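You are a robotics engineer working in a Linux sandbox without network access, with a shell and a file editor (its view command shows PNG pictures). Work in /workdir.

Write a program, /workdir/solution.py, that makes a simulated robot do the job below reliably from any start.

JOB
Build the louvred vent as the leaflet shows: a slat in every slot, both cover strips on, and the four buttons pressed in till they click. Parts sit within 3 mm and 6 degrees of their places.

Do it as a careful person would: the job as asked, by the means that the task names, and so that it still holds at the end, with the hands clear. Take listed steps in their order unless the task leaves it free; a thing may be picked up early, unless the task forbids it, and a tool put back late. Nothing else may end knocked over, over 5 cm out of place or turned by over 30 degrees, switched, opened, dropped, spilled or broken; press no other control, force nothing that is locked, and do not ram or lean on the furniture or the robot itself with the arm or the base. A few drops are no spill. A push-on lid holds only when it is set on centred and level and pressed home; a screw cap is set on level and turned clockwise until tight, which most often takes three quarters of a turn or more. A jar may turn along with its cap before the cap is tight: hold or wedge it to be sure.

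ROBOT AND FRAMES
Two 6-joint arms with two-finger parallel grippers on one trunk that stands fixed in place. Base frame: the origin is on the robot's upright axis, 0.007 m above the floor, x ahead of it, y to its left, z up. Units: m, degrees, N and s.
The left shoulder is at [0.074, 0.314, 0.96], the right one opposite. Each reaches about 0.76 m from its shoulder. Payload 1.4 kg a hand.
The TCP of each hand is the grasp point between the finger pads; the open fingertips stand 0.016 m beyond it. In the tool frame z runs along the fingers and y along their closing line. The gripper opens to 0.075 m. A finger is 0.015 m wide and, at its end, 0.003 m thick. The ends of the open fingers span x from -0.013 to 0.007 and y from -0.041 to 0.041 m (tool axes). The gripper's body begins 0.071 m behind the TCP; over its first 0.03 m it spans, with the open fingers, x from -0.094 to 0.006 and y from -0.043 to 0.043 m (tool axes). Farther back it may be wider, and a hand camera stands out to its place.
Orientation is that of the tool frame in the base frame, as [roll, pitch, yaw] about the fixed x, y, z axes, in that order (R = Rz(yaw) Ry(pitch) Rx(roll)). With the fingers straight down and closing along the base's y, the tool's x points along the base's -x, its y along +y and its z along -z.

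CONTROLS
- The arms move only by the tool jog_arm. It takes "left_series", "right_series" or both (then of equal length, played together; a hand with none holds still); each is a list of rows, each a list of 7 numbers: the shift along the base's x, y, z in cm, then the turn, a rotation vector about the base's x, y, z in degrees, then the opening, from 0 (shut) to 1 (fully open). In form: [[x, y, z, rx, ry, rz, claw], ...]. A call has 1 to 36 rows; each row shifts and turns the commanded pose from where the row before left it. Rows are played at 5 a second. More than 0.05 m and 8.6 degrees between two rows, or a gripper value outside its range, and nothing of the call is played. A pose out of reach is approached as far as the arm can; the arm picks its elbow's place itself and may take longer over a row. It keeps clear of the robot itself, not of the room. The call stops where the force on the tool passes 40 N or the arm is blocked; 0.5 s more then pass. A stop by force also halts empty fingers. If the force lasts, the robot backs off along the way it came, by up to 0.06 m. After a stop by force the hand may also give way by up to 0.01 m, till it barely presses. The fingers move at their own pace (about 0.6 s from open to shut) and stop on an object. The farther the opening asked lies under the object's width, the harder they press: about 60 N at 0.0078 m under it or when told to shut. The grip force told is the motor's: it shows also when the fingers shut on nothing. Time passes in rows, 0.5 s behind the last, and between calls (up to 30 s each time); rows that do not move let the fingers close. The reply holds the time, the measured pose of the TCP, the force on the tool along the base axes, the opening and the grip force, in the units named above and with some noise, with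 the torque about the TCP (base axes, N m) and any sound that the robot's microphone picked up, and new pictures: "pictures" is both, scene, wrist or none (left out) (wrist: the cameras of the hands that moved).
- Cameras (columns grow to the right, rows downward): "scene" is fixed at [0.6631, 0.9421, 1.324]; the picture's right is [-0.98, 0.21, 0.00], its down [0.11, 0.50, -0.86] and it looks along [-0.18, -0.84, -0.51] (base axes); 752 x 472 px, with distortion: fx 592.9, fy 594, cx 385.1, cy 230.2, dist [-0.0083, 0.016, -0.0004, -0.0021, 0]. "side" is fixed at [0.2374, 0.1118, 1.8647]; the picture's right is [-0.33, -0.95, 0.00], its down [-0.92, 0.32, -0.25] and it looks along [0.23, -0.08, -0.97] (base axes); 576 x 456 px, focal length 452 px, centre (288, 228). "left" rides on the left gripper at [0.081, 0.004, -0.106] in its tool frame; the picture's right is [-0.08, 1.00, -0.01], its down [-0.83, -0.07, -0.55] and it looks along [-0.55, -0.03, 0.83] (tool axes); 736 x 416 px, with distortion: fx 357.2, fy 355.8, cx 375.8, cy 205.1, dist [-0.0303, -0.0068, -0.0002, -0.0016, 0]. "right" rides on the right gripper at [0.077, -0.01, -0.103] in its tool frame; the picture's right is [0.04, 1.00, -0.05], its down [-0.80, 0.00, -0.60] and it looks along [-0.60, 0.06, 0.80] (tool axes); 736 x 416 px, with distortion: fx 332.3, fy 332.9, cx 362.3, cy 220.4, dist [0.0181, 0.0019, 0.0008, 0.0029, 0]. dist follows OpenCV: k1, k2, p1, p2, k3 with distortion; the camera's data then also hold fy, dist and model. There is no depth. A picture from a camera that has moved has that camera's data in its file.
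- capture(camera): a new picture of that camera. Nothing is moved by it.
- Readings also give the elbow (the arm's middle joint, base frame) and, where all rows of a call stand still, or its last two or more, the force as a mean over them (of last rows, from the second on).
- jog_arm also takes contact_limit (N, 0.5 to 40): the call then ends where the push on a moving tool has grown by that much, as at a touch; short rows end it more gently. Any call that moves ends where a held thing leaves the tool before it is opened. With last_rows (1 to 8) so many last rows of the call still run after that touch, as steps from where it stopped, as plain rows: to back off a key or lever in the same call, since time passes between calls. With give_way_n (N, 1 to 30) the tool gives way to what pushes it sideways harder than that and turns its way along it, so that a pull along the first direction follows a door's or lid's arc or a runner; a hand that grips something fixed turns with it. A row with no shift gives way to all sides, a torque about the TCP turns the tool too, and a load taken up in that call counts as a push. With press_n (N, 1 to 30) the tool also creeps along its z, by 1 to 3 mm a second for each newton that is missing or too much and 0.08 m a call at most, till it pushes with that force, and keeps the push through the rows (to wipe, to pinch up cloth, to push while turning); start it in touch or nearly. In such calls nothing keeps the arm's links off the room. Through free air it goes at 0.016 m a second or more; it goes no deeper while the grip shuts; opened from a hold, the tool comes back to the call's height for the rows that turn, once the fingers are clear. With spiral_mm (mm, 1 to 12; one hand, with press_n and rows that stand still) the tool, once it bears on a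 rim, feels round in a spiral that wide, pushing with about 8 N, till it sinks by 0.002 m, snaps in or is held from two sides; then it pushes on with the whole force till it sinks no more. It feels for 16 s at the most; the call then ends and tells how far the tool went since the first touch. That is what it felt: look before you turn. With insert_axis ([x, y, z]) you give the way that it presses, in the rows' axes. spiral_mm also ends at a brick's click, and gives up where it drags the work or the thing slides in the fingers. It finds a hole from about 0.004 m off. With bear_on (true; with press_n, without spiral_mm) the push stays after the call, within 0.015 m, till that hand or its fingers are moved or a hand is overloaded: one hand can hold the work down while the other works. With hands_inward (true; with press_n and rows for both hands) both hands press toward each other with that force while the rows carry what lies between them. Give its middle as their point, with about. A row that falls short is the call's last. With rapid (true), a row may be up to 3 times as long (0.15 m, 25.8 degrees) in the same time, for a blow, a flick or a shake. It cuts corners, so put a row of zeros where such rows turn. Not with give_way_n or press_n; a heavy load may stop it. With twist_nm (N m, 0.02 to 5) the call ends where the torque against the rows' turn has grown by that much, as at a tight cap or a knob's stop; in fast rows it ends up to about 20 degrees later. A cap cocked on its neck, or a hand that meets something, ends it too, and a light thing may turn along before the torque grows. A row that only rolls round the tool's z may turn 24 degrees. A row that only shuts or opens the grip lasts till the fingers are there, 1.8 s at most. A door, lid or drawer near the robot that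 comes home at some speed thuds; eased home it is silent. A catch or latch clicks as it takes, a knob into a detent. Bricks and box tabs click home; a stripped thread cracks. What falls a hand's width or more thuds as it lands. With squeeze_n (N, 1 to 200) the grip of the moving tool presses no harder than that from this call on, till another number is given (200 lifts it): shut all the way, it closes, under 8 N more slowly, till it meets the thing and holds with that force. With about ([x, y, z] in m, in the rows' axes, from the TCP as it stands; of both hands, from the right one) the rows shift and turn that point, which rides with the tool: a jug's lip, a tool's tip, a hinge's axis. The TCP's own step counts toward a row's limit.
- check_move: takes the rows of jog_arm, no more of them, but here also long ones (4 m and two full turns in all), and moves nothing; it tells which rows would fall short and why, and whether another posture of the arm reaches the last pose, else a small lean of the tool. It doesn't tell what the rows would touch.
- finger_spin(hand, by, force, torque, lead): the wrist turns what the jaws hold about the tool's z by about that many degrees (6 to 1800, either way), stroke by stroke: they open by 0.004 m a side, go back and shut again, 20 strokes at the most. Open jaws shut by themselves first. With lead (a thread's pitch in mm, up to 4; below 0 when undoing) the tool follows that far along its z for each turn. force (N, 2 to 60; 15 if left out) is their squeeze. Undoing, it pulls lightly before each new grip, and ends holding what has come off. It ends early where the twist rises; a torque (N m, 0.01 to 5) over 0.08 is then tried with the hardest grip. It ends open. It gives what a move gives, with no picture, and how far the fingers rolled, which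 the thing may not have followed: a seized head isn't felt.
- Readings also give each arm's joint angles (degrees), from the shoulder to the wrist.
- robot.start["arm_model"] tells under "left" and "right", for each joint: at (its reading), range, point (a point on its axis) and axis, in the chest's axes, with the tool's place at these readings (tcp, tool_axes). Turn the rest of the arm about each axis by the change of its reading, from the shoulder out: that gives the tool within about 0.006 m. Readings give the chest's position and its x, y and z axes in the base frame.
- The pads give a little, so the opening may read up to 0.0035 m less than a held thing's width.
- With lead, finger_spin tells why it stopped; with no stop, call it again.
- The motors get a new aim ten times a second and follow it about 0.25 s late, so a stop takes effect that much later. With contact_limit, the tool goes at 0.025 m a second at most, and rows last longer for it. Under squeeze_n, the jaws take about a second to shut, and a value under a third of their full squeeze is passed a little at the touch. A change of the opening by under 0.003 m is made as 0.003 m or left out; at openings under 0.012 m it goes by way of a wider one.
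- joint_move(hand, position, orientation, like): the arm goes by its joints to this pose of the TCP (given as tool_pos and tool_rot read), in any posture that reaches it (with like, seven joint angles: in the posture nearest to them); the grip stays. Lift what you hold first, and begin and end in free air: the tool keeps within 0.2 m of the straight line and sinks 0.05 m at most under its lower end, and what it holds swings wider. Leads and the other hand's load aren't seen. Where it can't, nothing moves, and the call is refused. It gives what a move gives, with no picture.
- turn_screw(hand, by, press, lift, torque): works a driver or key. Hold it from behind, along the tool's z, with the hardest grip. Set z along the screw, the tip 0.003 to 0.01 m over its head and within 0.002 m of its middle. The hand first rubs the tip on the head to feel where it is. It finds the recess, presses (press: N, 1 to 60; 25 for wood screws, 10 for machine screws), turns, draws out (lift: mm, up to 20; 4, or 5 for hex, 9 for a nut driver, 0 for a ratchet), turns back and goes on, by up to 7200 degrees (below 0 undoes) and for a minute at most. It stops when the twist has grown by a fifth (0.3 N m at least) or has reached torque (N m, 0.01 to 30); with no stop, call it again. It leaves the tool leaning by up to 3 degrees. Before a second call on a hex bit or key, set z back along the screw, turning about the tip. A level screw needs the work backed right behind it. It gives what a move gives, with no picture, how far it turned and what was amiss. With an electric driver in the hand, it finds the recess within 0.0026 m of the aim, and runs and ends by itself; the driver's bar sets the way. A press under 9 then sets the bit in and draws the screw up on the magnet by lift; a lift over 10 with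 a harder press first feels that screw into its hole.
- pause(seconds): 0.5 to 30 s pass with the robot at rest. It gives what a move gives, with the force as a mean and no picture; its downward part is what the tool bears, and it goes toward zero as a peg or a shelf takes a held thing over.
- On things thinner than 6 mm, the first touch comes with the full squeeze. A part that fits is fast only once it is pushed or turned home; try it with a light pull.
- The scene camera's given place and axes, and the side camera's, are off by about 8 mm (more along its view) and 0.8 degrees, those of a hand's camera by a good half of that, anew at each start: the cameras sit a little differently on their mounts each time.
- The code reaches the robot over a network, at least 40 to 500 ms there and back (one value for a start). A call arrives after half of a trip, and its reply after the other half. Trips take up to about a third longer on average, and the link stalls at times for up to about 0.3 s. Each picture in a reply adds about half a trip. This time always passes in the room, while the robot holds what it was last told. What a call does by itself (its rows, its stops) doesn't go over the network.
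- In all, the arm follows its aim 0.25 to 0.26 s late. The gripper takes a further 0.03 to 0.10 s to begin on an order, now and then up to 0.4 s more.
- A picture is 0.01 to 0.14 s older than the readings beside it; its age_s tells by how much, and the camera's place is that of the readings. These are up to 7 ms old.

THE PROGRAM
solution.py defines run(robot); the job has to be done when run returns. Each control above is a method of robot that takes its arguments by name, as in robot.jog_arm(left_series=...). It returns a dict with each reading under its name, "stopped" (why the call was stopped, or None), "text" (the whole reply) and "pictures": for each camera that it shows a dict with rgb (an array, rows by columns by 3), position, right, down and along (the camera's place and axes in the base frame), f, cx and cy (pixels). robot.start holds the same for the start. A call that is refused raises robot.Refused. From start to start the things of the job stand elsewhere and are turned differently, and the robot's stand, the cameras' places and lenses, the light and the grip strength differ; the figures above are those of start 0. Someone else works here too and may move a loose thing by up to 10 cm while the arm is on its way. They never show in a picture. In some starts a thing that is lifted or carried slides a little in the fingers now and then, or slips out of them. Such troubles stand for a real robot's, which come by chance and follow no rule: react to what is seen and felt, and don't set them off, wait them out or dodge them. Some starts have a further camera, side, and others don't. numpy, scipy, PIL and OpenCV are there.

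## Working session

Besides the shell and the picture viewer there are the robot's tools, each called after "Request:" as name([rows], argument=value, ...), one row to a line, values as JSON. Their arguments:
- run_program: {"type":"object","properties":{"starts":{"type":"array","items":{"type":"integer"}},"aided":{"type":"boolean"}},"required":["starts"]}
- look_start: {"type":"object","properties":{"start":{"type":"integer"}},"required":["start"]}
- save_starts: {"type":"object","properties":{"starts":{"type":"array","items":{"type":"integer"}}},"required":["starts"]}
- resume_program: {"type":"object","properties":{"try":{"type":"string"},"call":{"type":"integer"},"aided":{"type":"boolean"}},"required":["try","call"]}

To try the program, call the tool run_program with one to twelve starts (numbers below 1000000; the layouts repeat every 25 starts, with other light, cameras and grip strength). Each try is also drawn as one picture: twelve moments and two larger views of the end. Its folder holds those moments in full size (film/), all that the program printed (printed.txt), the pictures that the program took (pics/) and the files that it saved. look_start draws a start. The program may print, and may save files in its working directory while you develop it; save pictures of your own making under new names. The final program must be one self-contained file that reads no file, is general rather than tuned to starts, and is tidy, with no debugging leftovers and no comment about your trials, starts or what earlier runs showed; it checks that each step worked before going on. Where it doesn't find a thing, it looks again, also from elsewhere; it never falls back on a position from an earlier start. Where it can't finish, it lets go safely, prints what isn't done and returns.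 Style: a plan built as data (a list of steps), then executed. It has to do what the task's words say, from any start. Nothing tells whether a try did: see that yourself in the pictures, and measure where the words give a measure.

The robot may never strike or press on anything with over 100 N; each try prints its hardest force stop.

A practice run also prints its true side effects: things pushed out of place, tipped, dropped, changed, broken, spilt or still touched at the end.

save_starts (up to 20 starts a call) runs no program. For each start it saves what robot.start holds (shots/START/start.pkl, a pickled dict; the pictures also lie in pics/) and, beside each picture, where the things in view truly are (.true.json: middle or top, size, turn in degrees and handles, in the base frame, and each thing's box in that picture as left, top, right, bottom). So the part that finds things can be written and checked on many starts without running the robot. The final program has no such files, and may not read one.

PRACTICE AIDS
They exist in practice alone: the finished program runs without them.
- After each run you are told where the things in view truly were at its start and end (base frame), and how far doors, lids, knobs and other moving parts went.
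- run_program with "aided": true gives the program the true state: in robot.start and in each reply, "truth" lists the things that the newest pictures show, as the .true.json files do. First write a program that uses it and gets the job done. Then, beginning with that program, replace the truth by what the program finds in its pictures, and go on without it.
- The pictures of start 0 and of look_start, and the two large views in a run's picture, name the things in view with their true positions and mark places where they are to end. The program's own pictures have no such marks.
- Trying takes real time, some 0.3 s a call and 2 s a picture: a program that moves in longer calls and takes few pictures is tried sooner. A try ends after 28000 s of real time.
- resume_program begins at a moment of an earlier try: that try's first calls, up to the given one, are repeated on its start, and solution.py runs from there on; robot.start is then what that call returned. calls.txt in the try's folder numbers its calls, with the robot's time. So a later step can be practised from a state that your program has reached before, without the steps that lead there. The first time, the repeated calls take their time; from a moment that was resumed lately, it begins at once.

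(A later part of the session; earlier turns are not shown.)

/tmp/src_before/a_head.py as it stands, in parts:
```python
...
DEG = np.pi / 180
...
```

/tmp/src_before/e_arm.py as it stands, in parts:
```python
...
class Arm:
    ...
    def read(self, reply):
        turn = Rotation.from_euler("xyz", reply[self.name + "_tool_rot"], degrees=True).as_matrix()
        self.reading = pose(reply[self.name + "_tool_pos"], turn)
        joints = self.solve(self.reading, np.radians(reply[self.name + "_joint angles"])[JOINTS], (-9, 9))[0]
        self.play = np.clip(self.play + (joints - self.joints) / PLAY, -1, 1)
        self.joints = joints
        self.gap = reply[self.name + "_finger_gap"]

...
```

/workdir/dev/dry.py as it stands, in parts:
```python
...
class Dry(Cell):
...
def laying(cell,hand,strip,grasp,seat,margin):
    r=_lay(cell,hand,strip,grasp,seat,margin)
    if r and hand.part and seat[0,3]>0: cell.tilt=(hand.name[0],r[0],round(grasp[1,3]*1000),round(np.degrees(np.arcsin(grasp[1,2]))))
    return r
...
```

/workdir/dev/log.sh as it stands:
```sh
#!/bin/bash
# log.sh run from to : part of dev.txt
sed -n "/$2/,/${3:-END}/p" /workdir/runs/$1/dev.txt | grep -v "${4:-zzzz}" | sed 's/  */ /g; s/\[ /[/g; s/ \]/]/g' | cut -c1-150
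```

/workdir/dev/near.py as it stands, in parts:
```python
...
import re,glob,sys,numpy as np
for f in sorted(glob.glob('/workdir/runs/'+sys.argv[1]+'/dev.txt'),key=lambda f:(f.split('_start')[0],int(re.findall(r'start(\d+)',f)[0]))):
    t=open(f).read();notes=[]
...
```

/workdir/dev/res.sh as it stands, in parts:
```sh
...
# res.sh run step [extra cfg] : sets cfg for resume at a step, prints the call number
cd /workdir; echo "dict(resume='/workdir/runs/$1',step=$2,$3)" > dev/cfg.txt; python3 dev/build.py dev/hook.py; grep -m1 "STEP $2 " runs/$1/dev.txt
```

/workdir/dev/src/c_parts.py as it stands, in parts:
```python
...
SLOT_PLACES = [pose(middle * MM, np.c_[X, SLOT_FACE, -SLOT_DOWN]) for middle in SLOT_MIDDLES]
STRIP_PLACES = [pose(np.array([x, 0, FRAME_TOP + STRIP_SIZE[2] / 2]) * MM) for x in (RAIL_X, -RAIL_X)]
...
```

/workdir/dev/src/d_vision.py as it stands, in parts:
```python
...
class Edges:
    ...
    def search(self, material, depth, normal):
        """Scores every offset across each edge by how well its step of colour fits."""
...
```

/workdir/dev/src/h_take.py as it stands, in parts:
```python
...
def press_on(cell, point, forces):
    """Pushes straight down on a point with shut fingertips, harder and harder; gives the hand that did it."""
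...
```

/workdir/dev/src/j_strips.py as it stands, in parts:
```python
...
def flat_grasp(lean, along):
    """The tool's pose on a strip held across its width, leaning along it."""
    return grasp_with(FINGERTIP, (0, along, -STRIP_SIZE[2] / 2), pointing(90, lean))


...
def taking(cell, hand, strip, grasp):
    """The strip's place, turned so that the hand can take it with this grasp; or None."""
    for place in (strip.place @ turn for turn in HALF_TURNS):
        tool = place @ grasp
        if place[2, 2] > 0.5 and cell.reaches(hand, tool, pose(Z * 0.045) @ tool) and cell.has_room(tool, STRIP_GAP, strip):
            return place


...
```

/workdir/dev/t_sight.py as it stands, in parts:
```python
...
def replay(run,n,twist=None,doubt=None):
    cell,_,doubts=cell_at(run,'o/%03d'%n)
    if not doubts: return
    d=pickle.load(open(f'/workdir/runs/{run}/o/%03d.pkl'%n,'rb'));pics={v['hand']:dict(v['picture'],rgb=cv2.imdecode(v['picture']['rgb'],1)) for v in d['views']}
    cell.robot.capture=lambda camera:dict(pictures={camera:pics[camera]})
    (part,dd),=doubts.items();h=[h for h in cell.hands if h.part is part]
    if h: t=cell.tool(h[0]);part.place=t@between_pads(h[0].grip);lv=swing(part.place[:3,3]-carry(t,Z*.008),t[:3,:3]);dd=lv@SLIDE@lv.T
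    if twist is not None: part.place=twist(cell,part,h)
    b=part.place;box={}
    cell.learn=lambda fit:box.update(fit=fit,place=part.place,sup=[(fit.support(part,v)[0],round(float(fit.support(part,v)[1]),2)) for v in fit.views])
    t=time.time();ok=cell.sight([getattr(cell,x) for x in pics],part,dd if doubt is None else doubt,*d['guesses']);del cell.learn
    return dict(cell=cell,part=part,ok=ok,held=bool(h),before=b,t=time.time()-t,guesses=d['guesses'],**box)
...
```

View /tmp/m.png

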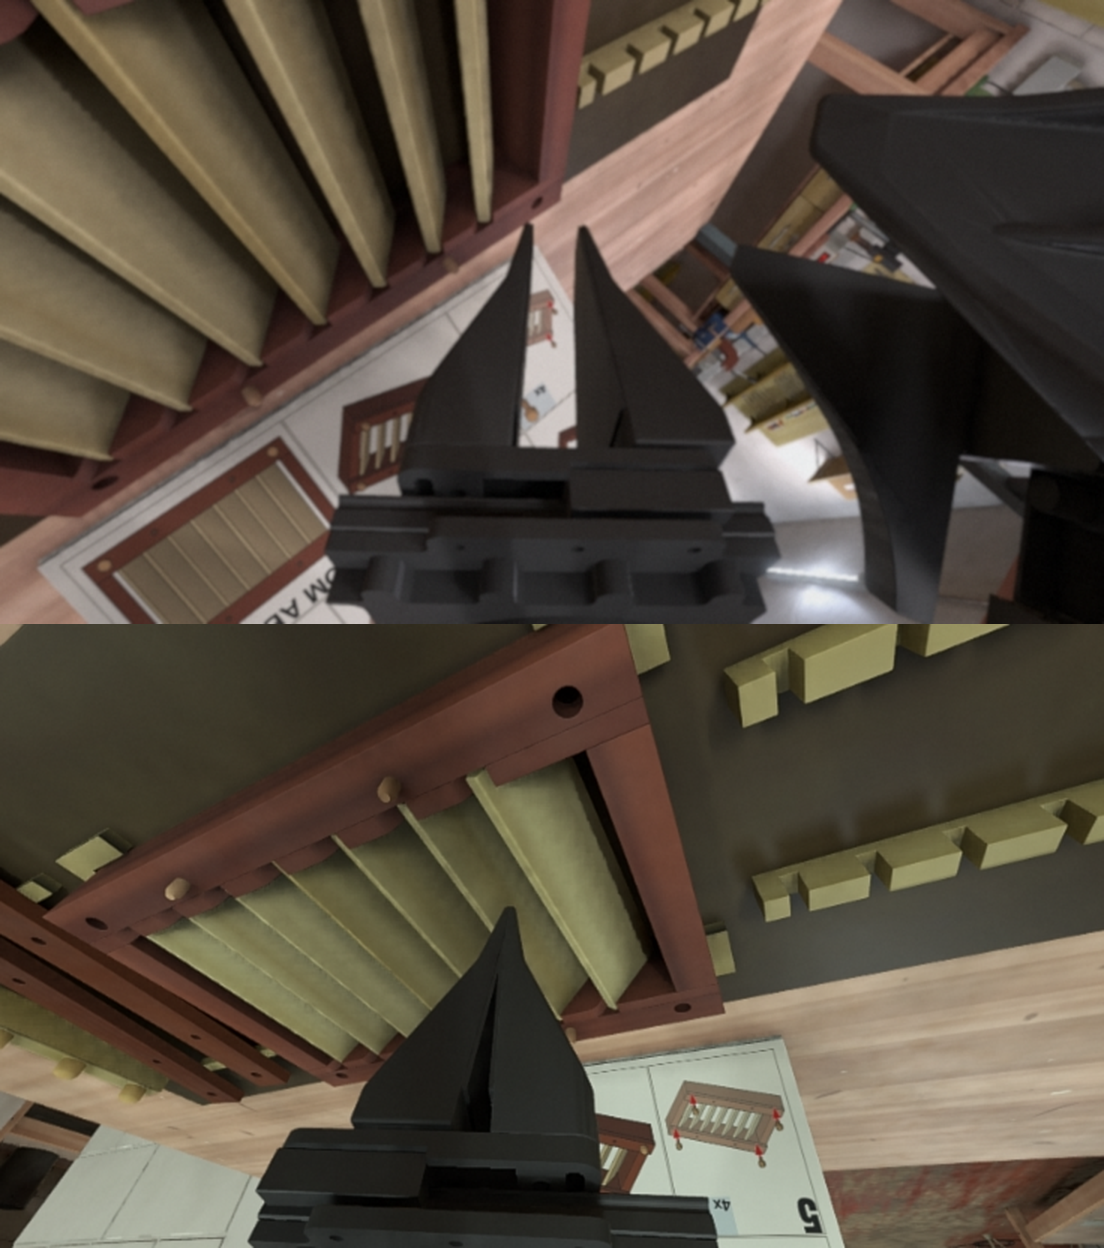

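Request:
run_program(starts=[17,19,20,21,22,23,24,28])

```text
start 17: the program ran to its end; ended at 1281 s after 553 calls; force stops 0; side effects: none; picture: runs/026_start17/film.png
truly, at the start (base frame, m): louvre slat middle [0.558, 0.414, 0.779], turned -89.0 degrees; louvre slat middle [0.558, 0.382, 0.779], turned 91.0 degrees; louvre slat middle [0.559, 0.35, 0.779], turned 91.0 degrees; louvre slat middle [0.559, 0.318, 0.779], turned 91.0 degrees; louvre slat middle [0.56, 0.286, 0.779], turned 91.0 degrees; louvre slat middle [0.56, 0.254, 0.779], turned 91.0 degrees; louvre slat middle [0.561, 0.222, 0.779], turned 91.0 degrees; cover strip middle [0.542, -0.179, 0.765], turned 173.0 degrees; cover strip middle [0.559, -0.244, 0.765], turned 168.0 degrees; beech button middle [0.484, -0.313, 0.772], turned -133.0 degrees; beech button middle [0.534, -0.312, 0.772], turned 103.0 degrees; beech button middle [0.584, -0.312, 0.772], turned -38.0 degrees; beech button middle [0.634, -0.311, 0.772], turned -146.0 degrees
truly, at the end (base frame, m): louvre slat middle [0.562, 0.136, 0.774], turned 91.0 degrees; louvre slat middle [0.563, 0.104, 0.774], turned -89.0 degrees; louvre slat middle [0.563, 0.072, 0.774], turned -89.0 degrees; louvre slat middle [0.564, 0.04, 0.774], turned -89.0 degrees; louvre slat middle [0.564, 0.008, 0.774], turned -89.0 degrees; louvre slat middle [0.565, -0.024, 0.774], turned -89.0 degrees; louvre slat middle [0.566, -0.056, 0.774], turned -89.0 degrees; cover strip middle [0.646, 0.042, 0.799], turned 91.0 degrees; cover strip middle [0.482, 0.039, 0.799], turned -89.0 degrees; beech button middle [0.48, 0.157, 0.801], turned -83.0 degrees; beech button middle [0.484, -0.079, 0.801], turned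 133.0 degrees; beech button middle [0.648, -0.076, 0.801], turned -17.0 degrees; beech button middle [0.644, 0.16, 0.801], turned -86.0 degrees
slat 6: the slat is not home
cover strip 1: the strip did not go over its pins
cover strip 1: the strip did not go over its pins
cover strip 1: the strip did not go over its pins
LEFT []

start 19: the program ran to its end; ended at 1036 s after 425 calls; force stops 0; side effects: none; picture: runs/026_start19/film.png
truly, at the start (base frame, m): louvre slat middle [0.582, 0.362, 0.769], turned 86.0 degrees; louvre slat middle [0.58, 0.33, 0.769], turned 86.0 degrees; louvre slat middle [0.578, 0.298, 0.769], turned 86.0 degrees; louvre slat middle [0.576, 0.267, 0.769], turned 86.0 degrees; louvre slat middle [0.574, 0.235, 0.769], turned 86.0 degrees; louvre slat middle [0.572, 0.203, 0.769], turned 86.0 degrees; louvre slat middle [0.57, 0.171, 0.769], turned 86.0 degrees; cover strip middle [0.528, -0.203, 0.755], turned 180.0 degrees; cover strip middle [0.512, -0.265, 0.755], turned 6.0 degrees; beech button middle [0.453, -0.357, 0.762], turned 51.0 degrees; beech button middle [0.502, -0.36, 0.762], turned -25.0 degrees; beech button middle [0.552, -0.363, 0.762], turned 18.0 degrees; beech button middle [0.602, -0.366, 0.762], turned 94.0 degrees; louvre frame middle [0.559, -0.011, 0.768], turned -94.0 degrees; louvre jig board middle [0.549, -0.01, 0.744], turned -94.0 degrees
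truly, at the end (base frame, m): louvre slat middle [0.565, 0.085, 0.765], turned -94.0 degrees; louvre slat middle [0.563, 0.053, 0.765], turned -94.0 degrees; louvre slat middle [0.561, 0.021, 0.765], turned -94.0 degrees; louvre slat middle [0.559, -0.011, 0.765], turned -94.0 degrees; louvre slat middle [0.557, -0.043, 0.765], turned -94.0 degrees; louvre slat middle [0.555, -0.075, 0.765], turned -94.0 degrees; louvre slat middle [0.553, -0.107, 0.765], turned -94.0 degrees; cover strip middle [0.641, -0.016, 0.79], turned -94.0 degrees; cover strip middle [0.477, -0.006, 0.79], turned 86.0 degrees; beech button middle [0.485, 0.112, 0.791], turned 101.0 degrees; beech button middle [0.47, -0.124, 0.791], turned 5.0 degrees; beech button middle [0.633, -0.134, 0.791], turned 37.0 degrees; beech button middle [0.648, 0.102, 0.791], turned 145.0 degrees
LEFT []

start 20: the program ran to its end; ended at 1222 s after 559 calls; force stops 0; side effects: none; picture: runs/026_start20/film.png
truly, at the start (base frame, m): louvre slat middle [0.539, 0.398, 0.787], turned 96.0 degrees; louvre slat middle [0.543, 0.366, 0.787], turned 96.0 degrees; louvre slat middle [0.546, 0.334, 0.787], turned 96.0 degrees; louvre slat middle [0.549, 0.302, 0.787], turned 96.0 degrees; louvre slat middle [0.553, 0.271, 0.787], turned 96.0 degrees; louvre slat middle [0.556, 0.239, 0.787], turned 96.0 degrees; louvre slat middle [0.56, 0.207, 0.787], turned 96.0 degrees; cover strip middle [0.586, -0.19, 0.773], turned -178.0 degrees; cover strip middle [0.594, -0.264, 0.773], turned 174.0 degrees; beech button middle [0.532, -0.333, 0.779], turned -156.0 degrees; beech button middle [0.582, -0.328, 0.779], turned 2.0 degrees; beech button middle [0.631, -0.322, 0.779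], turned -5.0 degrees; beech button middle [0.681, -0.317, 0.779], turned 29.0 degrees
truly, at the end (base frame, m): louvre slat middle [0.568, 0.121, 0.782], turned -84.0 degrees; louvre slat middle [0.572, 0.09, 0.782], turned -84.0 degrees; louvre slat middle [0.575, 0.058, 0.782], turned -84.0 degrees; louvre slat middle [0.579, 0.026, 0.782], turned -84.0 degrees; louvre slat middle [0.582, -0.006, 0.782], turned -84.0 degrees; louvre slat middle [0.585, -0.038, 0.782], turned -84.0 degrees; louvre slat middle [0.589, -0.07, 0.782], turned -84.0 degrees; cover strip middle [0.66, 0.035, 0.807], turned -84.0 degrees; cover strip middle [0.497, 0.017, 0.807], turned -84.0 degrees; beech button middle [0.484, 0.135, 0.809], turned -103.0 degrees; beech button middle [0.51, -0.1, 0.809], turned 35.0 degrees; beech button middle [0.673, -0.082, 0.809], turned 15.0 degrees; beech button middle [0.647, 0.152, 0.809], turned 88.0 degrees
cover strip 1: the strip did not go over its pins
cover strip 1: the strip did not go over its pins
cover strip 1: the strip did not go over its pins
button 1: the right hand was stopped: None
button 1: a button is not where it was
LEFT []

start 21: the program ran to its end; ended at 962 s after 434 calls; force stops 0; side effects: none; picture: runs/026_start21/film.png
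truly, at the start (base frame, m): louvre slat middle [0.583, 0.339, 0.769], turned 87.0 degrees; louvre slat middle [0.581, 0.307, 0.769], turned 87.0 degrees; louvre slat middle [0.58, 0.275, 0.769], turned 87.0 degrees; louvre slat middle [0.578, 0.243, 0.769], turned 87.0 degrees; louvre slat middle [0.576, 0.211, 0.769], turned -94.0 degrees; louvre slat middle [0.574, 0.179, 0.769], turned 87.0 degrees; louvre slat middle [0.572, 0.147, 0.769], turned 87.0 degrees; cover strip middle [0.539, -0.225, 0.755], turned 174.0 degrees; cover strip middle [0.548, -0.295, 0.755], turned 0.0 degrees; beech button middle [0.455, -0.381, 0.761], turned -25.0 degrees; beech button middle [0.505, -0.384, 0.761], turned -100.0 degrees; beech button middle [0.555, -0.387, 0.761], turned 145.0 degrees; beech button middle [0.605, -0.39, 0.761], turned -16.0 degrees; louvre frame middle [0.561, -0.035, 0.767], turned -93.0 degrees; louvre jig board middle [0.551, -0.034, 0.743], turned -93.0 degrees
truly, at the end (base frame, m): louvre slat middle [0.566, 0.061, 0.764], turned -93.0 degrees; louvre slat middle [0.565, 0.029, 0.764], turned -93.0 degrees; louvre slat middle [0.562, -0.003, 0.764], turned -93.0 degrees; louvre slat middle [0.561, -0.035, 0.764], turned -93.0 degrees; louvre slat middle [0.56, -0.067, 0.764], turned 87.0 degrees; louvre slat middle [0.557, -0.099, 0.764], turned -93.0 degrees; louvre slat middle [0.556, -0.131, 0.764], turned -93.0 degrees; cover strip middle [0.643, -0.039, 0.789], turned -93.0 degrees; cover strip middle [0.479, -0.03, 0.789], turned 87.0 degrees; beech button middle [0.486, 0.088, 0.79], turned 34.0 degrees; beech button middle [0.472, -0.148, 0.79], turned -67.0 degrees; beech button middle [0.636, -0.157, 0.79], turned 174.0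 degrees; beech button middle [0.65, 0.079, 0.79], turned 54.0 degrees
slat 3: the slat is not home
LEFT []

start 22: the program ran to its end; ended at 897 s after 394 calls; force stops 0; side effects: none; picture: runs/026_start22/film.png
truly, at the start (base frame, m): louvre slat middle [0.544, 0.249, 0.78], turned 89.0 degrees; louvre slat middle [0.544, 0.217, 0.78], turned 89.0 degrees; louvre slat middle [0.544, 0.185, 0.78], turned 89.0 degrees; louvre slat middle [0.543, 0.153, 0.78], turned 89.0 degrees; louvre slat middle [0.543, 0.121, 0.78], turned 89.0 degrees; louvre slat middle [0.543, 0.089, 0.78], turned 89.0 degrees; louvre slat middle [0.542, 0.057, 0.78], turned 89.0 degrees; cover strip middle [0.52, -0.335, 0.766], turned -5.0 degrees; cover strip middle [0.526, -0.417, 0.763], turned -168.0 degrees; beech button middle [0.451, -0.476, 0.772], turned 77.0 degrees; beech button middle [0.501, -0.476, 0.772], turned -103.0 degrees; beech button middle [0.551, -0.477, 0.772], turned -3.0 degrees; beech button middle [0.601, -0.477, 0.772], turned -85.0 degrees; louvre frame middle [0.54, -0.125, 0.778], turned -91.0 degrees; louvre jig board middle [0.53, -0.124, 0.754], turned -91.0 degrees
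truly, at the end (base frame, m): louvre slat middle [0.541, -0.029, 0.775], turned -91.0 degrees; louvre slat middle [0.541, -0.061, 0.775], turned -91.0 degrees; louvre slat middle [0.541, -0.093, 0.775], turned -91.0 degrees; louvre slat middle [0.541, -0.125, 0.775], turned -91.0 degrees; louvre slat middle [0.54, -0.157, 0.775], turned -91.0 degrees; louvre slat middle [0.54, -0.189, 0.775], turned -91.0 degrees; louvre slat middle [0.539, -0.221, 0.775], turned -91.0 degrees; cover strip middle [0.623, -0.125, 0.8], turned 89.0 degrees; cover strip middle [0.458, -0.124, 0.8], turned -91.0 degrees; beech button middle [0.46, -0.006, 0.801], turned 139.0 degrees; beech button middle [0.457, -0.242, 0.801], turned -70.0 degrees; beech button middle [0.621, -0.244, 0.801], turned 24.0 degrees; beech button middle [0.624, -0.008, 0.801], turned -34.0 degrees; louvre frame middle [0.54, -0.125, 0.778], turned -91.0 degrees; louvre jig board middle [0.53, -0.125, 0.754], turned -91.0 degrees
LEFT []

start 23: the program ran to its end; ended at 947 s after 448 calls; force stops 0; side effects: none; picture: runs/026_start23/film.png
truly, at the start (base frame, m): louvre slat middle [0.568, 0.279, 0.781], turned 88.0 degrees; louvre slat middle [0.567, 0.247, 0.781], turned 88.0 degrees; louvre slat middle [0.566, 0.215, 0.781], turned 88.0 degrees; louvre slat middle [0.565, 0.183, 0.781], turned 88.0 degrees; louvre slat middle [0.564, 0.151, 0.781], turned 88.0 degrees; louvre slat middle [0.563, 0.12, 0.781], turned 88.0 degrees; louvre slat middle [0.562, 0.088, 0.781], turned 88.0 degrees; cover strip middle [0.558, -0.276, 0.767], turned -179.0 degrees; cover strip middle [0.552, -0.346, 0.767], turned -170.0 degrees; beech button middle [0.463, -0.444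, 0.773], turned 162.0 degrees; beech button middle [0.513, -0.445, 0.773], turned 117.0 degrees; beech button middle [0.563, -0.447, 0.773], turned -80.0 degrees; beech button middle [0.613, -0.448, 0.773], turned 21.0 degrees
truly, at the end (base frame, m): louvre slat middle [0.561, 0.001, 0.776], turned -92.0 degrees; louvre slat middle [0.56, -0.031, 0.776], turned -92.0 degrees; louvre slat middle [0.559, -0.063, 0.776], turned -92.0 degrees; louvre slat middle [0.558, -0.095, 0.776], turned -92.0 degrees; louvre slat middle [0.557, -0.127, 0.776], turned -92.0 degrees; louvre slat middle [0.556, -0.159, 0.776], turned -92.0 degrees; louvre slat middle [0.556, -0.191, 0.776], turned -92.0 degrees; cover strip middle [0.64, -0.097, 0.801], turned -92.0 degrees; cover strip middle [0.476, -0.092, 0.801], turned -91.0 degrees; beech button middle [0.479, 0.026, 0.802], turned -135.0 degrees; beech button middle [0.473, -0.21, 0.802], turned 148.0 degrees; beech button middle [0.637, -0.214, 0.802], turned -62.0 degrees; beech button middle [0.643, 0.021, 0.802], turned 70.0 degrees; louvre frame middle [0.558, -0.094, 0.779], turned -92.0 degrees
slat 6: a slat slipped out of the left hand
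LEFT []

start 24: the program ran to its end; ended at 1120 s after 484 calls; force stops 0; side effects: none; picture: runs/026_start24/film.png
truly, at the start (base frame, m): louvre slat middle [0.508, 0.386, 0.771], turned 97.0 degrees; louvre slat middle [0.512, 0.355, 0.771], turned 97.0 degrees; louvre slat middle [0.515, 0.323, 0.771], turned 97.0 degrees; louvre slat middle [0.519, 0.291, 0.771], turned 97.0 degrees; louvre slat middle [0.523, 0.259, 0.771], turned 97.0 degrees; louvre slat middle [0.526, 0.227, 0.771], turned 97.0 degrees; louvre slat middle [0.53, 0.196, 0.771], turned 97.0 degrees; cover strip middle [0.558, -0.179, 0.757], turned 176.0 degrees; cover strip middle [0.554, -0.278, 0.757], turned -164.0 degrees; beech button middle [0.507, -0.345, 0.764], turned -29.0 degrees; beech button middle [0.556, -0.339, 0.764], turned -52.0 degrees; beech button middle [0.606, -0.333, 0.764], turned 22.0 degrees; beech button middle [0.656, -0.327, 0.764], turned -32.0 degrees
truly, at the end (base frame, m): louvre slat middle [0.539, 0.11, 0.767], turned -83.0 degrees; louvre slat middle [0.543, 0.078, 0.767], turned -83.0 degrees; louvre slat middle [0.547, 0.046, 0.767], turned -83.0 degrees; louvre slat middle [0.55, 0.015, 0.767], turned -83.0 degrees; louvre slat middle [0.554, -0.017, 0.767], turned -83.0 degrees; louvre slat middle [0.558, -0.049, 0.767], turned -83.0 degrees; louvre slat middle [0.561, -0.081, 0.767], turned -83.0 degrees; cover strip middle [0.632, 0.024, 0.791], turned 96.0 degrees; cover strip middle [0.469, 0.005, 0.791], turned -83.0 degrees; beech button middle [0.455, 0.123, 0.793], turned 18.0 degrees; beech button middle [0.483, -0.112, 0.793], turned -24.0 degrees; beech button middle [0.645, -0.093, 0.793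], turned 42.0 degrees; beech button middle [0.618, 0.141, 0.793], turned 28.0 degrees
slat 4: the slat is not home
LEFT []

start 28: the program ran to its end; ended at 1285 s after 603 calls; force stops 0; side effects: none; picture: runs/026_start28/film.png
truly, at the start (base frame, m): louvre slat middle [0.538, 0.421, 0.782], turned 94.0 degrees; louvre slat middle [0.541, 0.389, 0.782], turned 94.0 degrees; louvre slat middle [0.543, 0.357, 0.782], turned 94.0 degrees; louvre slat middle [0.546, 0.325, 0.782], turned 94.0 degrees; louvre slat middle [0.548, 0.293, 0.782], turned 94.0 degrees; louvre slat middle [0.551, 0.261, 0.782], turned 94.0 degrees; louvre slat middle [0.553, 0.229, 0.782], turned 94.0 degrees; cover strip middle [0.589, -0.136, 0.768], turned -178.0 degrees; cover strip middle [0.567, -0.207, 0.768], turned -174.0 degrees; beech button middle [0.511, -0.31, 0.774], turned -23.0 degrees; beech button middle [0.56, -0.306, 0.774], turned 89.0 degrees; beech button middle [0.61, -0.302, 0.774], turned 57.0 degrees; beech button middle [0.66, -0.298, 0.774], turned 18.0 degrees
truly, at the end (base frame, m): louvre slat middle [0.56, 0.144, 0.777], turned -85.0 degrees; louvre slat middle [0.563, 0.112, 0.777], turned -85.0 degrees; louvre slat middle [0.565, 0.08, 0.777], turned -85.0 degrees; louvre slat middle [0.568, 0.048, 0.777], turned -85.0 degrees; louvre slat middle [0.571, 0.016, 0.777], turned -85.0 degrees; louvre slat middle [0.573, -0.016, 0.777], turned -85.0 degrees; louvre slat middle [0.575, -0.048, 0.777], turned -85.0 degrees; cover strip middle [0.65, 0.055, 0.802], turned -86.0 degrees; cover strip middle [0.486, 0.042, 0.802], turned -85.0 degrees; beech button middle [0.477, 0.159, 0.804], turned 29.0 degrees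; beech button middle [0.495, -0.076, 0.804], turned 120.0 degrees; beech button middle [0.659, -0.063, 0.804], turned 78.0 degrees; beech button middle [0.64, 0.172, 0.804], turned 61.0 degrees
cover strip 1: the strip did not go over its pins
cover strip 1: the strip did not go over its pins
cover strip 1: the strip did not go over its pins
cover strip 1: no hand can bring the strip to its place
LEFT []
```

```bash
cd /workdir
python3 dev/near.py '026*' | cut -c1-900; dev/log.sh 026_start17 "STEP 9 " "STEP 10 " "settle\|look" | head -60
```

```text
026_start17 ['LEFT []'] slat 6: [208 482s] TROUBLE Setback('the slat is not home'); cover strip 1: [294 681s] TROUBLE Setback('the strip did not go over its pins'); cover strip 1: 9 sights; cover strip 1: [333 760s] TROUBLE Setback('the strip did not go over its pins'); cover strip 1: 8 sights; cover strip 1: [370 837s] TROUBLE Setback('the strip did not go over its pins'); cover strip 1: 8 sights; button 2: look 95 share 0.61/18 moved [0, 0, 0, 0, 0, 0]; button 2: 4 sights; button 3: look 100 share 0.57/29 moved [0, 0, 0, 0, 0, 0]
026_start19 ['LEFT []'] button 1: 8 sights
026_start20 ['LEFT []'] slat 3: look 26 share 0.83/129 moved [0, -2, -1, -4, 0, 0]; slat 4: look 31 share 0.82/130 moved [0, -2, -1, -4, 0, 0]; slat 6: look 41 share 0.82/129 moved [0, -2, -1, -3, 0, 0]; cover strip 1: [300 644s] TROUBLE Setback('the strip did not go over its pins'); cover strip 1: 9 sights; cover strip 1: [342 723s] TROUBLE Setback('the strip did not go over its pins'); cover strip 1: 8 sights; cover strip 1: [383 802s] TROUBLE Setback('the strip did not go over its pins'); cover strip 1: 8 sights; button 1: [453 971s] jog_arm ['right hand out of reach, approached as far as the arm can: row 7 (row 7: the arm would meet the other arm; sh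; button 1: [454 972s] TROUBLE Setback('the right hand was stopped: None'); button 1: look 89 share 0.39/28 moved [0, 0, 0, 0, 0, 0]; button 1: [458 982s] TROUBLE Setback('a button is not where it was'); button 4: look 103 share 0.56/36 m
026_start21 ['LEFT []'] slat 1: look 16 share 0.59/153 moved [0, 0, 0, 0, 0, 0]; slat 2: look 21 share 0.59/158 moved [0, 0, 0, 0, 0, 0]; slat 3: look 30 share 0.72/194 moved [0, 0, 4, 0, -1, 0]; slat 3: [135 300s] TROUBLE Setback('the slat is not home'); slat 6: look 43 share 0.60/159 moved [0, 0, 0, 0, 0, 0]; button 3: 5 sights
026_start22 ['LEFT []'] 
026_start23 ['LEFT []'] slat 6: [193 430s] TROUBLE Setback('a slat slipped out of the left hand'); slat 6: look 46 share 0.79/261 moved [-2, -1, 4, 1, -7, 0]; button 2: 4 sights; button 4: 4 sights
026_start24 ['LEFT []'] slat 4: [158 371s] TROUBLE Setback('the slat is not home'); slat 5: look 38 share 0.82/144 moved [0, -2, -1, -6, 0, 0]; slat 5: look 39 share 0.78/266 moved [-2, 0, 1, 0, -7, 0]; cover strip 1: 6 sights; button 1: 9 sights; button 4: 5 sights
026_start28 ['LEFT []'] cover strip 1: look 52 share 0.75/338 moved [2, -5, -1, 0, 0, 0]; cover strip 1: [309 665s] TROUBLE Setback('the strip did not go over its pins'); cover strip 1: 9 sights; cover strip 1: [350 743s] TROUBLE Setback('the strip did not go over its pins'); cover strip 1: 8 sights; cover strip 1: [396 831s] TROUBLE Setback('the strip did not go over its pins'); cover strip 1: 8 sights; cover strip 1: [407 867s] TROUBLE Setback('no hand can bring the strip to its place'); button 3: 4 sights; button 4: 4 sights
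[251 579s] STEP 9 cover strip 1 ck 11
[254 592s] strip [(206, 0.83)] moved [-0.1 0.14 -0.06 -0.02 -0.21 0.03] sd [0.53 0.22 0.46]
[255 595s] lead l take err [-1.3 1.5 -3.7 0.3 0.2 -0.] gap 42.4
[257 597s] grip left None 29.2
[262 614s] strip [(89, 0.71), (327, 0.79)] moved [-1.29 -1.15 0.37 -0.14 -0.33 0.52] sd [0.28 0.21 0.2]
[262 614s] pins [-0.1 1.3 19.8 -1.2 1.3 20.6] tilt 15.4
[263 617s] lead l lay_strip err [-2.6 1.9 -4.3 0.6 0.8 0.] gap 29.2
[267 628s] lead l lay_strip err [0.7 0.9 2.8 0.2 -0.2 0.5] gap 29.2
[269 628s] strip [(86, 0.68), (321, 0.8)] moved [-0.33 2.13 1.14 0.25 0.13 0.28] sd [0.28 0.22 0.22]
[269 628s] pins [0.9 -1.2 8.1 0.4 -1.2 8.1] tilt 16.6
[272 632s] strip [(90, 0.7), (329, 0.79)] moved [0.22 -1.25 -2.12 -0.16 -0.5 0.4] sd [0.28 0.21 0.19]
[272 632s] pins [0.1 1.1 21.4 -0.7 1.1 22.2] tilt 15.9
[273 636s] lead l lay_strip err [-1.5 1. -5. 0.3 0.5 0.] gap 29.2
[275 645s] lead l lay_strip err [0. 1.9 1.9 0.3 0. 0.6] gap 29.2
[277 645s] strip [(88, 0.67), (319, 0.79)] moved [0.03 1.54 1.82 0.21 0.18 0.23] sd [0.27 0.21 0.21]
[277 645s] pins [0.8 0.4 7.5 0.1 0.4 7.8] tilt 16.6
[280 649s] strip [(90, 0.7), (328, 0.81)] moved [0.65 -0.52 -1.46 -0.18 -0.51 0.24] sd [0.28 0.21 0.19]
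[280 649s] pins [0.4 1.2 22.9 -0.4 1.2 23.9] tilt 15.7
[281 653s] lead l lay_strip err [-1.5 0.6 -2. 0.3 0.4 0.] gap 29.2
[283 661s] lead l lay_strip err [0. 1.4 1.6 0.2 0.1 0.4] gap 29.2
[285 661s] strip [(89, 0.67), (317, 0.8)] moved [-0.19 0.81 2.27 0.35 0.18 0.17] sd [0.29 0.21 0.22]
[285 661s] pins [1. 0.6 8.3 0.5 0.6 8.1] tilt 16.6
[288 665s] strip [(93, 0.69), (322, 0.8)] moved [-0.21 -0.97 -1.64 -0.28 -0.36 0.27] sd [0.28 0.21 0.19]
[288 665s] pins [0.6 1.8 22.6 -0.2 1.8 23.] tilt 15.8
[289 669s] lead l lay_strip err [-1.8 -0.6 -2.8 0.1 0.3 0.] gap 29.2
[291 677s] lead l lay_strip err [0.4 0.9 2.7 0.2 0. 0.4] gap 29.2
[293 677s] strip [(88, 0.66), (317, 0.81)] moved [-0.29 0.91 1.03 0.2 0.19 0.23] sd [0.28 0.22 0.22]
[293 677s] pins [1. 0. 8. 0.5 0. 8.] tilt 16.5
[294 681s] TROUBLE Setback('the strip did not go over its pins')
[294 681s] STEP 9 cover strip 1 ck 12
[299 693s] strip [(91, 0.69), (291, 0.82)] moved [0.17 -0.5 -0.81 -0.21 -0.28 0.17] sd [0.31 0.25 0.23]
[299 693s] pins [-2.3 1. 18.7 -2.3 1. 19.7] tilt 15.0
[300 696s] lead l lay_strip err [-1.6 0.1 -5.8 0. 0.6 0.] gap 29.2
[304 707s] lead l lay_strip err [0.4 1.4 3. 0.3 -0.1 0.4] gap 29.2
[306 707s] strip [(88, 0.67), (274, 0.79)] moved [-0.33 0.1 1.3 0.49 0.1 0.22] sd [0.33 0.27 0.25]
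[306 707s] pins [1.4 1.4 8.6 0.9 1.4 8.2] tilt 16.4
[309 711s] strip [(90, 0.7), (276, 0.79)] moved [-0.24 -0.37 -1.14 -0.15 -0.08 0.26] sd [0.31 0.26 0.22]
[309 711s] pins [-0. 2.2 22.4 -0.4 2.2 22.5] tilt 15.9
[310 715s] lead l lay_strip err [-0.3 1.1 0.1 0.1 0.1 0.3] gap 29.2
[312 723s] lead l lay_strip err [0.4 0.2 2.9 0.2 -0.1 0.3] gap 29.2
[314 723s] strip [(88, 0.68), (272, 0.77)] moved [-0.36 -0.15 0.74 0.16 0.19 0.21] sd [0.31 0.27 0.24]
[314 723s] pins [0.9 0.4 7.8 0.6 0.4 8.] tilt 16.4
[317 726s] strip [(92, 0.69), (281, 0.78)] moved [-0.44 0.15 -0.62 -0.09 -0.19 0.23] sd [0.31 0.26 0.23]
[317 726s] pins [-0.5 0.8 21.9 -0.9 0.8 22.6] tilt 15.6
[318 730s] lead l lay_strip err [-1. 1. -2. 0.4 0.4 0.] gap 29.2
[322 740s] lead l lay_strip err [0.5 0.5 3. 0.2 -0.2 0.3] gap 29.2
[324 740s] strip [(89, 0.67), (274, 0.77)] moved [-0. 0.77 0.87 0.22 0.22 0.05] sd [0.3 0.26 0.24]
[324 740s] pins [0.5 -0.2 7.9 0.3 -0.2 8.] tilt 16.6
[327 744s] strip [(93, 0.69), (258, 0.8)] moved [0.25 -0.21 -0.69 -0.12 -0.35 0.02] sd [0.31 0.26 0.22]
[327 744s] pins [1. 0.8 23.1 0.5 0.8 23.9] tilt 15.7
[328 748s] lead l lay_strip err [-1.3 0. -1.6 0.1 0.1 -0.2] gap 29.2
[330 756s] lead l lay_strip err [-0.3 0.8 2.7 0.3 0.3 0.3] gap 29.2
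[332 756s] strip [(91, 0.66), (273, 0.78)] moved [-0.38 -0.23 0.82 0.22 0.11 0.16] sd [0.31 0.27 0.24]
[332 756s] pins [1. 1.1 7.8 0.2 1.1 7.8] tilt 16.1
[333 760s] TROUBLE Setback('the strip did not go over its pins')
[333 760s] STEP 9 cover strip 1 ck 13
[338 772s] strip [(94, 0.69), (287, 0.81)] moved [-0.29 0. -0.23 -0.16 -0.46 0.18] sd [0.3 0.26 0.22]
[338 772s] pins [-1.9 1.2 20.8 -2. 1.2 21.5] tilt 15.0
[339 775s] lead l lay_strip err [-3.1 0.9 -5.4 0.2 0.9 0.4] gap 29.2
[342 784s] lead l lay_strip err [-0.2 0.8 3.1 0.4 0.4 0.4] gap 29.2
```

```bash
cd /workdir && cat > dev/pins.py <<'EOF'
# python3 dev/pins.py 'glob' : results of each laying attempt
import re,glob,sys,numpy as np
for f in sorted(glob.glob('/workdir/runs/'+sys.argv[1]+'/dev.txt'),key=lambda f:(f.split('_start')[0],int(re.findall(r'start(\d+)',f)[0]))):
    out={}
    for blk in open(f).read().split('STEP ')[1:]:
        name=' '.join(blk.split('\n')[0].split()[1:-2]);last=None;h=''
        for l in blk.split('\n'):
            m=re.search(r'lead (.) (\w+) err \[(.*?)\]',l)
            if m: last=m[2];h=m[1]
            m=re.search(r'pins \[(.*?)\] tilt (.*)',l)
            if m and last=='lay_strip':
                p=np.array(m[1].split(),float);out.setdefault(name[-1],[]).append('%s%.0f(%.1f %.1f|%.1f|%.1f %.1f)'%(h,float(m[2]),p[0],p[3],p[1],p[2],p[5]));last=None
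    for k,v in out.items():
        if k in (sys.argv[2:] or '12'): print(f.split('/')[3][1:].replace('_start','/'),k,len(v),' '.join(v if len(v)<8 else v[:3]+['..']+v[-4:]))
EOF
python3 dev/pins.py '02[126]*' 1; python3 dev/pins.py '02[126]*' 2 | awk '{printf "%s %s; ", $1, $4 " " $5 " " $6} END {print ""}'; python3 dev/pins.py '02[126]*' 2 | awk '$3>1'
```

```text
21/0 1 2 l8(0.2 0.2|0.3|3.2 3.3) l0(0.4 0.4|0.5|0.3 0.4)
21/2 1 2 r16(0.3 0.2|-0.4|4.6 4.5) r1(0.4 0.4|-0.0|0.4 0.4)
21/4 1 2 r17(0.5 0.4|-0.3|5.5 5.5) r0(0.3 0.2|-0.0|0.4 0.5)
21/6 1 2 r16(0.1 0.3|-0.1|5.7 5.9) r0(0.1 0.2|-0.1|0.2 0.2)
21/7 1 2 r20(0.3 0.2|-0.2|5.3 5.5) r1(0.4 0.3|0.1|0.3 0.5)
21/8 1 2 r20(-0.1 0.1|0.1|5.5 5.4) r0(-0.1 -0.0|0.1|0.6 0.6)
22/9 1 2 r20(0.2 -0.1|-0.6|7.0 7.2) r0(0.2 -0.0|0.2|0.3 0.5)
22/10 1 2 r12(0.7 0.6|-0.2|3.5 3.3) r1(0.1 0.0|-0.1|0.4 0.5)
22/11 1 2 r28(-0.8 -0.7|-0.3|7.5 7.6) r0(0.4 0.4|0.4|0.4 0.5)
22/12 1 2 r28(-0.6 -0.3|0.3|7.4 7.1) r0(-0.5 -0.6|-0.0|0.5 0.6)
22/13 1 2 r12(0.2 0.2|-0.4|3.5 3.4) r0(-0.1 -0.1|-0.1|0.3 0.2)
22/14 1 3 r12(0.2 0.8|-0.0|6.9 7.9) r12(0.0 0.3|-0.1|7.2 6.7) r1(0.0 -0.0|-0.1|0.2 0.2)
22/15 1 2 r20(-0.1 -0.0|-0.1|5.2 5.4) r0(0.4 0.2|-0.3|0.3 0.4)
22/16 1 2 r12(0.4 0.4|-0.2|3.7 3.7) r0(-0.7 -0.3|-0.4|0.4 0.5)
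26/17 1 14 l17(0.9 0.4|-1.2|8.1 8.1) l17(0.8 0.1|0.4|7.5 7.8) l17(1.0 0.5|0.6|8.3 8.1) .. l17(1.2 0.8|-0.4|8.2 8.4) l17(1.2 1.1|1.4|8.6 8.4) l16(0.4 0.5|0.3|4.5 4.7) l0(0.3 0.3|-0.1|0.1 0.3)
26/19 1 2 r12(0.3 0.3|-0.3|3.5 3.4) r0(0.4 0.2|-0.1|0.2 0.4)
26/20 1 14 r32(-1.7 -1.2|-1.9|9.0 8.7) r32(1.2 1.2|-1.8|10.2 9.5) r33(0.7 0.5|-0.9|9.9 10.1) .. r32(-2.2 -2.1|0.6|8.6 8.3) r32(0.5 0.5|-2.0|9.9 10.0) l16(-0.6 0.2|0.2|6.1 5.2) l0(0.6 0.5|0.2|0.4 0.5)
26/21 1 2 r12(0.3 0.3|-0.4|3.6 3.4) r0(0.2 0.0|0.1|0.3 0.4)
26/22 1 2 r12(0.4 0.3|-0.2|4.0 4.2) r0(-0.3 -0.0|0.3|0.6 0.6)
26/23 1 2 r12(0.3 0.3|-0.3|6.3 6.7) r1(0.1 0.5|-0.3|0.4 0.3)
26/24 1 3 l10(5.4 5.5|-4.8|11.1 10.2) l8(0.4 0.4|0.3|3.7 4.7) l0(0.4 0.7|0.4|0.3 0.4)
26/28 1 14 r28(-1.6 -0.9|-0.2|10.2 10.1) r29(2.4 2.7|-1.0|11.1 11.2) r28(-1.2 -0.6|-1.0|10.6 10.6) .. r29(2.9 3.3|-3.4|11.2 11.5) r29(3.6 3.8|0.7|11.4 11.7) l16(-0.5 0.2|0.3|5.8 5.4) l0(-0.1 0.1|0.4|0.5 0.6)
21/0 r8(0.5 0.4|0.1|1.9 2.2); 21/2 r8(0.6 0.4|-0.2|1.7 2.0); 21/4 r8(0.5 0.3|-0.3|2.0 2.2); 21/6 r8(0.5 0.4|-0.2|2.0 2.2); 21/7 r8(0.5 0.3|-0.2|2.0 2.3); 21/8 r8(0.6 0.4|-0.0|2.0 2.3); 22/9 r8(0.5 0.4|-0.2|2.0 2.2); 22/10 r8(0.2 0.2|-0.1|1.8 2.3); 22/11 r8(0.5 0.4|0.0|2.0 2.4); 22/12 r8(0.5 0.4|-0.1|2.0 2.1); 22/13 r8(0.2 0.2|0.1|1.9 2.2); 22/14 r8(0.6 0.4|0.1|1.9 2.3); 22/15 r8(0.5 0.3|-0.1|1.9 2.2); 22/16 r8(0.6 0.5|0.0|2.1 2.3); 26/17 r8(0.3 0.2|0.3|2.1 2.3); 26/19 r8(0.5 0.5|0.0|1.9 2.3); 26/20 r8(0.4 0.3|-0.4|2.0 2.2); 26/21 r8(0.5 0.4|0.1|1.7 2.2); 26/22 r8(0.5 0.4|-0.5|2.1 2.3); 26/23 r8(0.5 0.3|-0.1|2.0 2.3); 26/24 r8(0.4 0.2|-0.1|1.9 2.2); 26/28 r8(0.3 0.4|0.0|2.1 2.3); 
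21/0 2 2 r8(0.5 0.4|0.1|1.9 2.2) r0(0.2 0.2|-0.1|0.0 0.3)
21/2 2 2 r8(0.6 0.4|-0.2|1.7 2.0) r0(0.0 0.0|-0.2|-0.1 0.2)
21/4 2 2 r8(0.5 0.3|-0.3|2.0 2.2) r1(0.4 0.3|-0.0|0.2 0.3)
21/6 2 2 r8(0.5 0.4|-0.2|2.0 2.2) r0(0.2 0.1|-0.2|0.3 0.4)
21/7 2 2 r8(0.5 0.3|-0.2|2.0 2.3) r1(0.1 0.0|0.1|-0.1 0.2)
21/8 2 2 r8(0.6 0.4|-0.0|2.0 2.3) r0(0.3 0.1|-0.2|0.2 0.3)
22/9 2 2 r8(0.5 0.4|-0.2|2.0 2.2) r1(0.4 0.1|-0.5|-0.0 0.2)
22/10 2 2 r8(0.2 0.2|-0.1|1.8 2.3) r0(-0.3 -0.3|-0.1|-0.2 0.2)
22/11 2 2 r8(0.5 0.4|0.0|2.0 2.4) r1(-0.2 -0.3|-0.0|-0.1 0.3)
22/12 2 2 r8(0.5 0.4|-0.1|2.0 2.1) r1(0.3 0.3|-0.1|0.0 0.2)
22/13 2 2 r8(0.2 0.2|0.1|1.9 2.2) r0(0.1 0.1|0.1|0.0 0.2)
22/14 2 2 r8(0.6 0.4|0.1|1.9 2.3) r1(0.1 0.1|0.0|0.1 0.3)
22/15 2 2 r8(0.5 0.3|-0.1|1.9 2.2) r1(0.0 -0.1|-0.0|0.1 0.2)
22/16 2 2 r8(0.6 0.5|0.0|2.1 2.3) r0(0.4 0.3|-0.2|0.0 0.3)
26/17 2 2 r8(0.3 0.2|0.3|2.1 2.3) r1(0.1 0.1|0.4|0.2 0.4)
26/19 2 2 r8(0.5 0.5|0.0|1.9 2.3) r0(-0.3 -0.2|0.2|-0.3 0.1)
26/20 2 2 r8(0.4 0.3|-0.4|2.0 2.2) r1(0.2 0.0|-0.4|0.2 0.3)
26/21 2 2 r8(0.5 0.4|0.1|1.7 2.2) r0(0.1 -0.0|-0.1|-0.1 0.2)
26/22 2 2 r8(0.5 0.4|-0.5|2.1 2.3) r1(0.2 0.0|-0.5|0.3 0.5)
26/23 2 2 r8(0.5 0.3|-0.1|2.0 2.3) r1(0.4 0.2|-0.3|0.1 0.3)
26/24 2 2 r8(0.4 0.2|-0.1|1.9 2.2) r1(0.1 0.1|-0.1|0.1 0.3)
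26/28 2 2 r8(0.3 0.4|0.0|2.1 2.3) r0(0.2 0.2|-0.3|0.4 0.4)
```

```bash
cd /workdir && cat > /tmp/tilts.py <<'EOF'
import sys;__name__='x'
exec(open('/workdir/dev/dry.py').read())
for st in range(25):
    c=Dry(st,1);strip=c.parts[7];strip.place=c.truth[strip];seat=STRIP_PLACES[0];row=[]
    for p,s in zip(c.parts[:7],SLOT_PLACES): p.place=s
    for h in c.hands:
        r=[]
        for along in (-35,-65,-90,-110):
            ts=[(w[0],taking(c,h,strip,flat_grasp(lean,along)) is None) for lean in (27,33,39) for w in [laying(c,h,strip,flat_grasp(lean,along),seat,5*DEG)] if w]
            r.append('%2d%s'%(min(ts)[0],'x' if min(ts)[1] else ' ') if ts else ' - ')
        row.append(h.name[0]+' '+' '.join(r))
    print('%2d'%st,(c.calibration.jig[:2,3]*1000).round(),' | '.join(row))
EOF
python3 /tmp/tilts.py; dev/log.sh 026_start28 "STEP 9 " "STEP 10 " "look\|strip \[" | sed -n '1,22p;/recognise/p;/TROUBLE/p'; dev/log.sh 026_start20 "STEP 9 " "STEP 10 " | grep "recog\|put_down"
```

```text
 0 [530. 100.] l  8x  8x  8   8  | r 24  24  20  20 
 1 [557.  40.] l 12x  8x  8x  8x | r 28  24  24  24 
 2 [552. -76.] l 24x 20x 16x 16x | r 16  16  16  16 
 3 [574.  40.] l 16x 16x 16x 12x | r 28  28  28  24 
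 4 [557.  13.] l 20x 16x 16x 16x | r 16  16  12  12 
 5 [565. -11.] l 20x 20x 20x 16x | r 20  20  16  16 
 6 [556.  17.] l 20x 16x 16x 16x | r 20  16  16  12 
 7 [570. -73.] l 28x 24x 20x 20x | r 20  20  20  20 
 8 [573.   1.] l 20x 16x 16x 16x | r 24  24  24  24 
 9 [567. -38.] l 20x 16x 16x 12x | r 24  20  20  20 
10 [ 555. -128.] l 36x 32x 28x 24x | r 12  12  12  12 
11 [579. -36.] l 24x 20x 16x 16x | r 24  24  24  24 
12 [570.  42.] l 20x 16x 16x 16x | r 28  24  24  24 
13 [559.  15.] l 20x 20x 16x 16x | r 20  16  16  12 
14 [544. -42.] l 20x 20x 16x 16x | r 12  12x 12x 12 
15 [575. -74.] l 32x 28x 24x 24x | r 20  20  20  20 
16 [548. -38.] l 20x 16x 16x 16x | r 12  12  12  12 
17 [564.  45.] l 16x 16x 16  16  | r 24  24  20  20 
18 [542. -66.] l 20x 16x 12x 12x | r 12  12  12  12 
19 [554.  -0.] l 20x 16x 16x 16x | r 16  12  12   8 
20 [575.  31.] l 16x 16x 12x 12x | r 28  28  28  28 
21 [560. -38.] l 24x 20x 20x 20x | r 12  12  12  12 
22 [ 529. -128.] l 28x 24x 20x 20x | r  8   8   8   8 
23 [552. -97.] l 28x 24x 24x 20x | r 12  12  12  12 
24 [549.  11.] l 12x  8x  8x  8  | r 20  20  20  20 
[256 560s] STEP 9 cover strip 1 ck 10
[259 569s] lead r take err [-2.1 0.8 -1.3 -0. 0.3 0.1] gap 42.9
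[260 570s] lead r settle err [1.8 -0.5 0.5 0. -0.3 -0.] gap 42.9
[261 572s] lead r settle err [-3. -0.6 -2.8 -0. 0.6 -0.] gap 42.9
[262 573s] lead r settle err [2.2 0. 1.8 -0. -0.2 -0.1] gap 42.9
[263 574s] lead r settle err [-2.5 -0. -2.4 -0.1 0.1 0.1] gap 42.9
[264 576s] grip right None 29.1
[270 591s] pins [-3.7 -6.8 11. -2.7 -6.8 9.6] tilt 26.3
[271 594s] lead r lay_strip err [-1.6 -3.4 -5.1 -0.2 0.8 -0.3] gap 29.1
[272 595s] lead r settle err [-0.7 0.2 -0.7 -0.1 0. -0.1] gap 29.1
[273 603s] lead r lay_strip err [-1. -1. 1.9 -0.1 0.4 -0.4] gap 29.1
[275 603s] pins [-1.6 -0.2 10.2 -0.9 -0.2 10.1] tilt 27.6
[278 607s] pins [-6. -1.8 18.2 -5.4 -1.8 16.9] tilt 26.6
[279 610s] lead r lay_strip err [2.2 -1.5 -1.2 -0.1 0.5 -0.1] gap 29.1
[280 611s] lead r settle err [0.8 -1.4 -5. -0.1 0.7 -0.5] gap 29.1
[281 612s] lead r settle err [-1.8 -0.6 -6.1 -0.2 0.5 -0.] gap 29.1
[282 613s] lead r settle err [-2.8 -0.8 -4.3 -0.3 0.6 -0.1] gap 29.1
[283 615s] lead r settle err [1.8 -0.9 1.3 -0. 0.1 0.] gap 29.1
[284 616s] lead r settle err [-0.8 -0.6 1.5 -0.2 0.1 -0.1] gap 29.1
[285 623s] lead r lay_strip err [1.3 -0.9 1.2 -0.4 -0.7 -0.2] gap 29.1
[287 623s] pins [2.4 -1. 11.1 2.7 -1. 11.2] tilt 28.7
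[290 627s] pins [0. -2.3 23.2 0.5 -2.3 22.2] tilt 27.8
[309 665s] TROUBLE Setback('the strip did not go over its pins')
[350 743s] TROUBLE Setback('the strip did not go over its pins')
[396 831s] TROUBLE Setback('the strip did not go over its pins')
[407 867s] recognise strip 3 views to 78 True [-135. -101. 5.] [0. -2. -0.]
[407 867s] TROUBLE Setback('no hand can bring the strip to its place')
[413 885s] recognise strip 3 views to 81 True [-135. -101. 5.] [0. -0. 180.]
[386 813s] lead r put_down err [-1.5 -0.6 0.2 -0.1 0.2 -0.2] gap 28.9
[394 827s] recognise strip 3 views to 78 True [-137. -101. 5.] [-0. -0. -1.]
```

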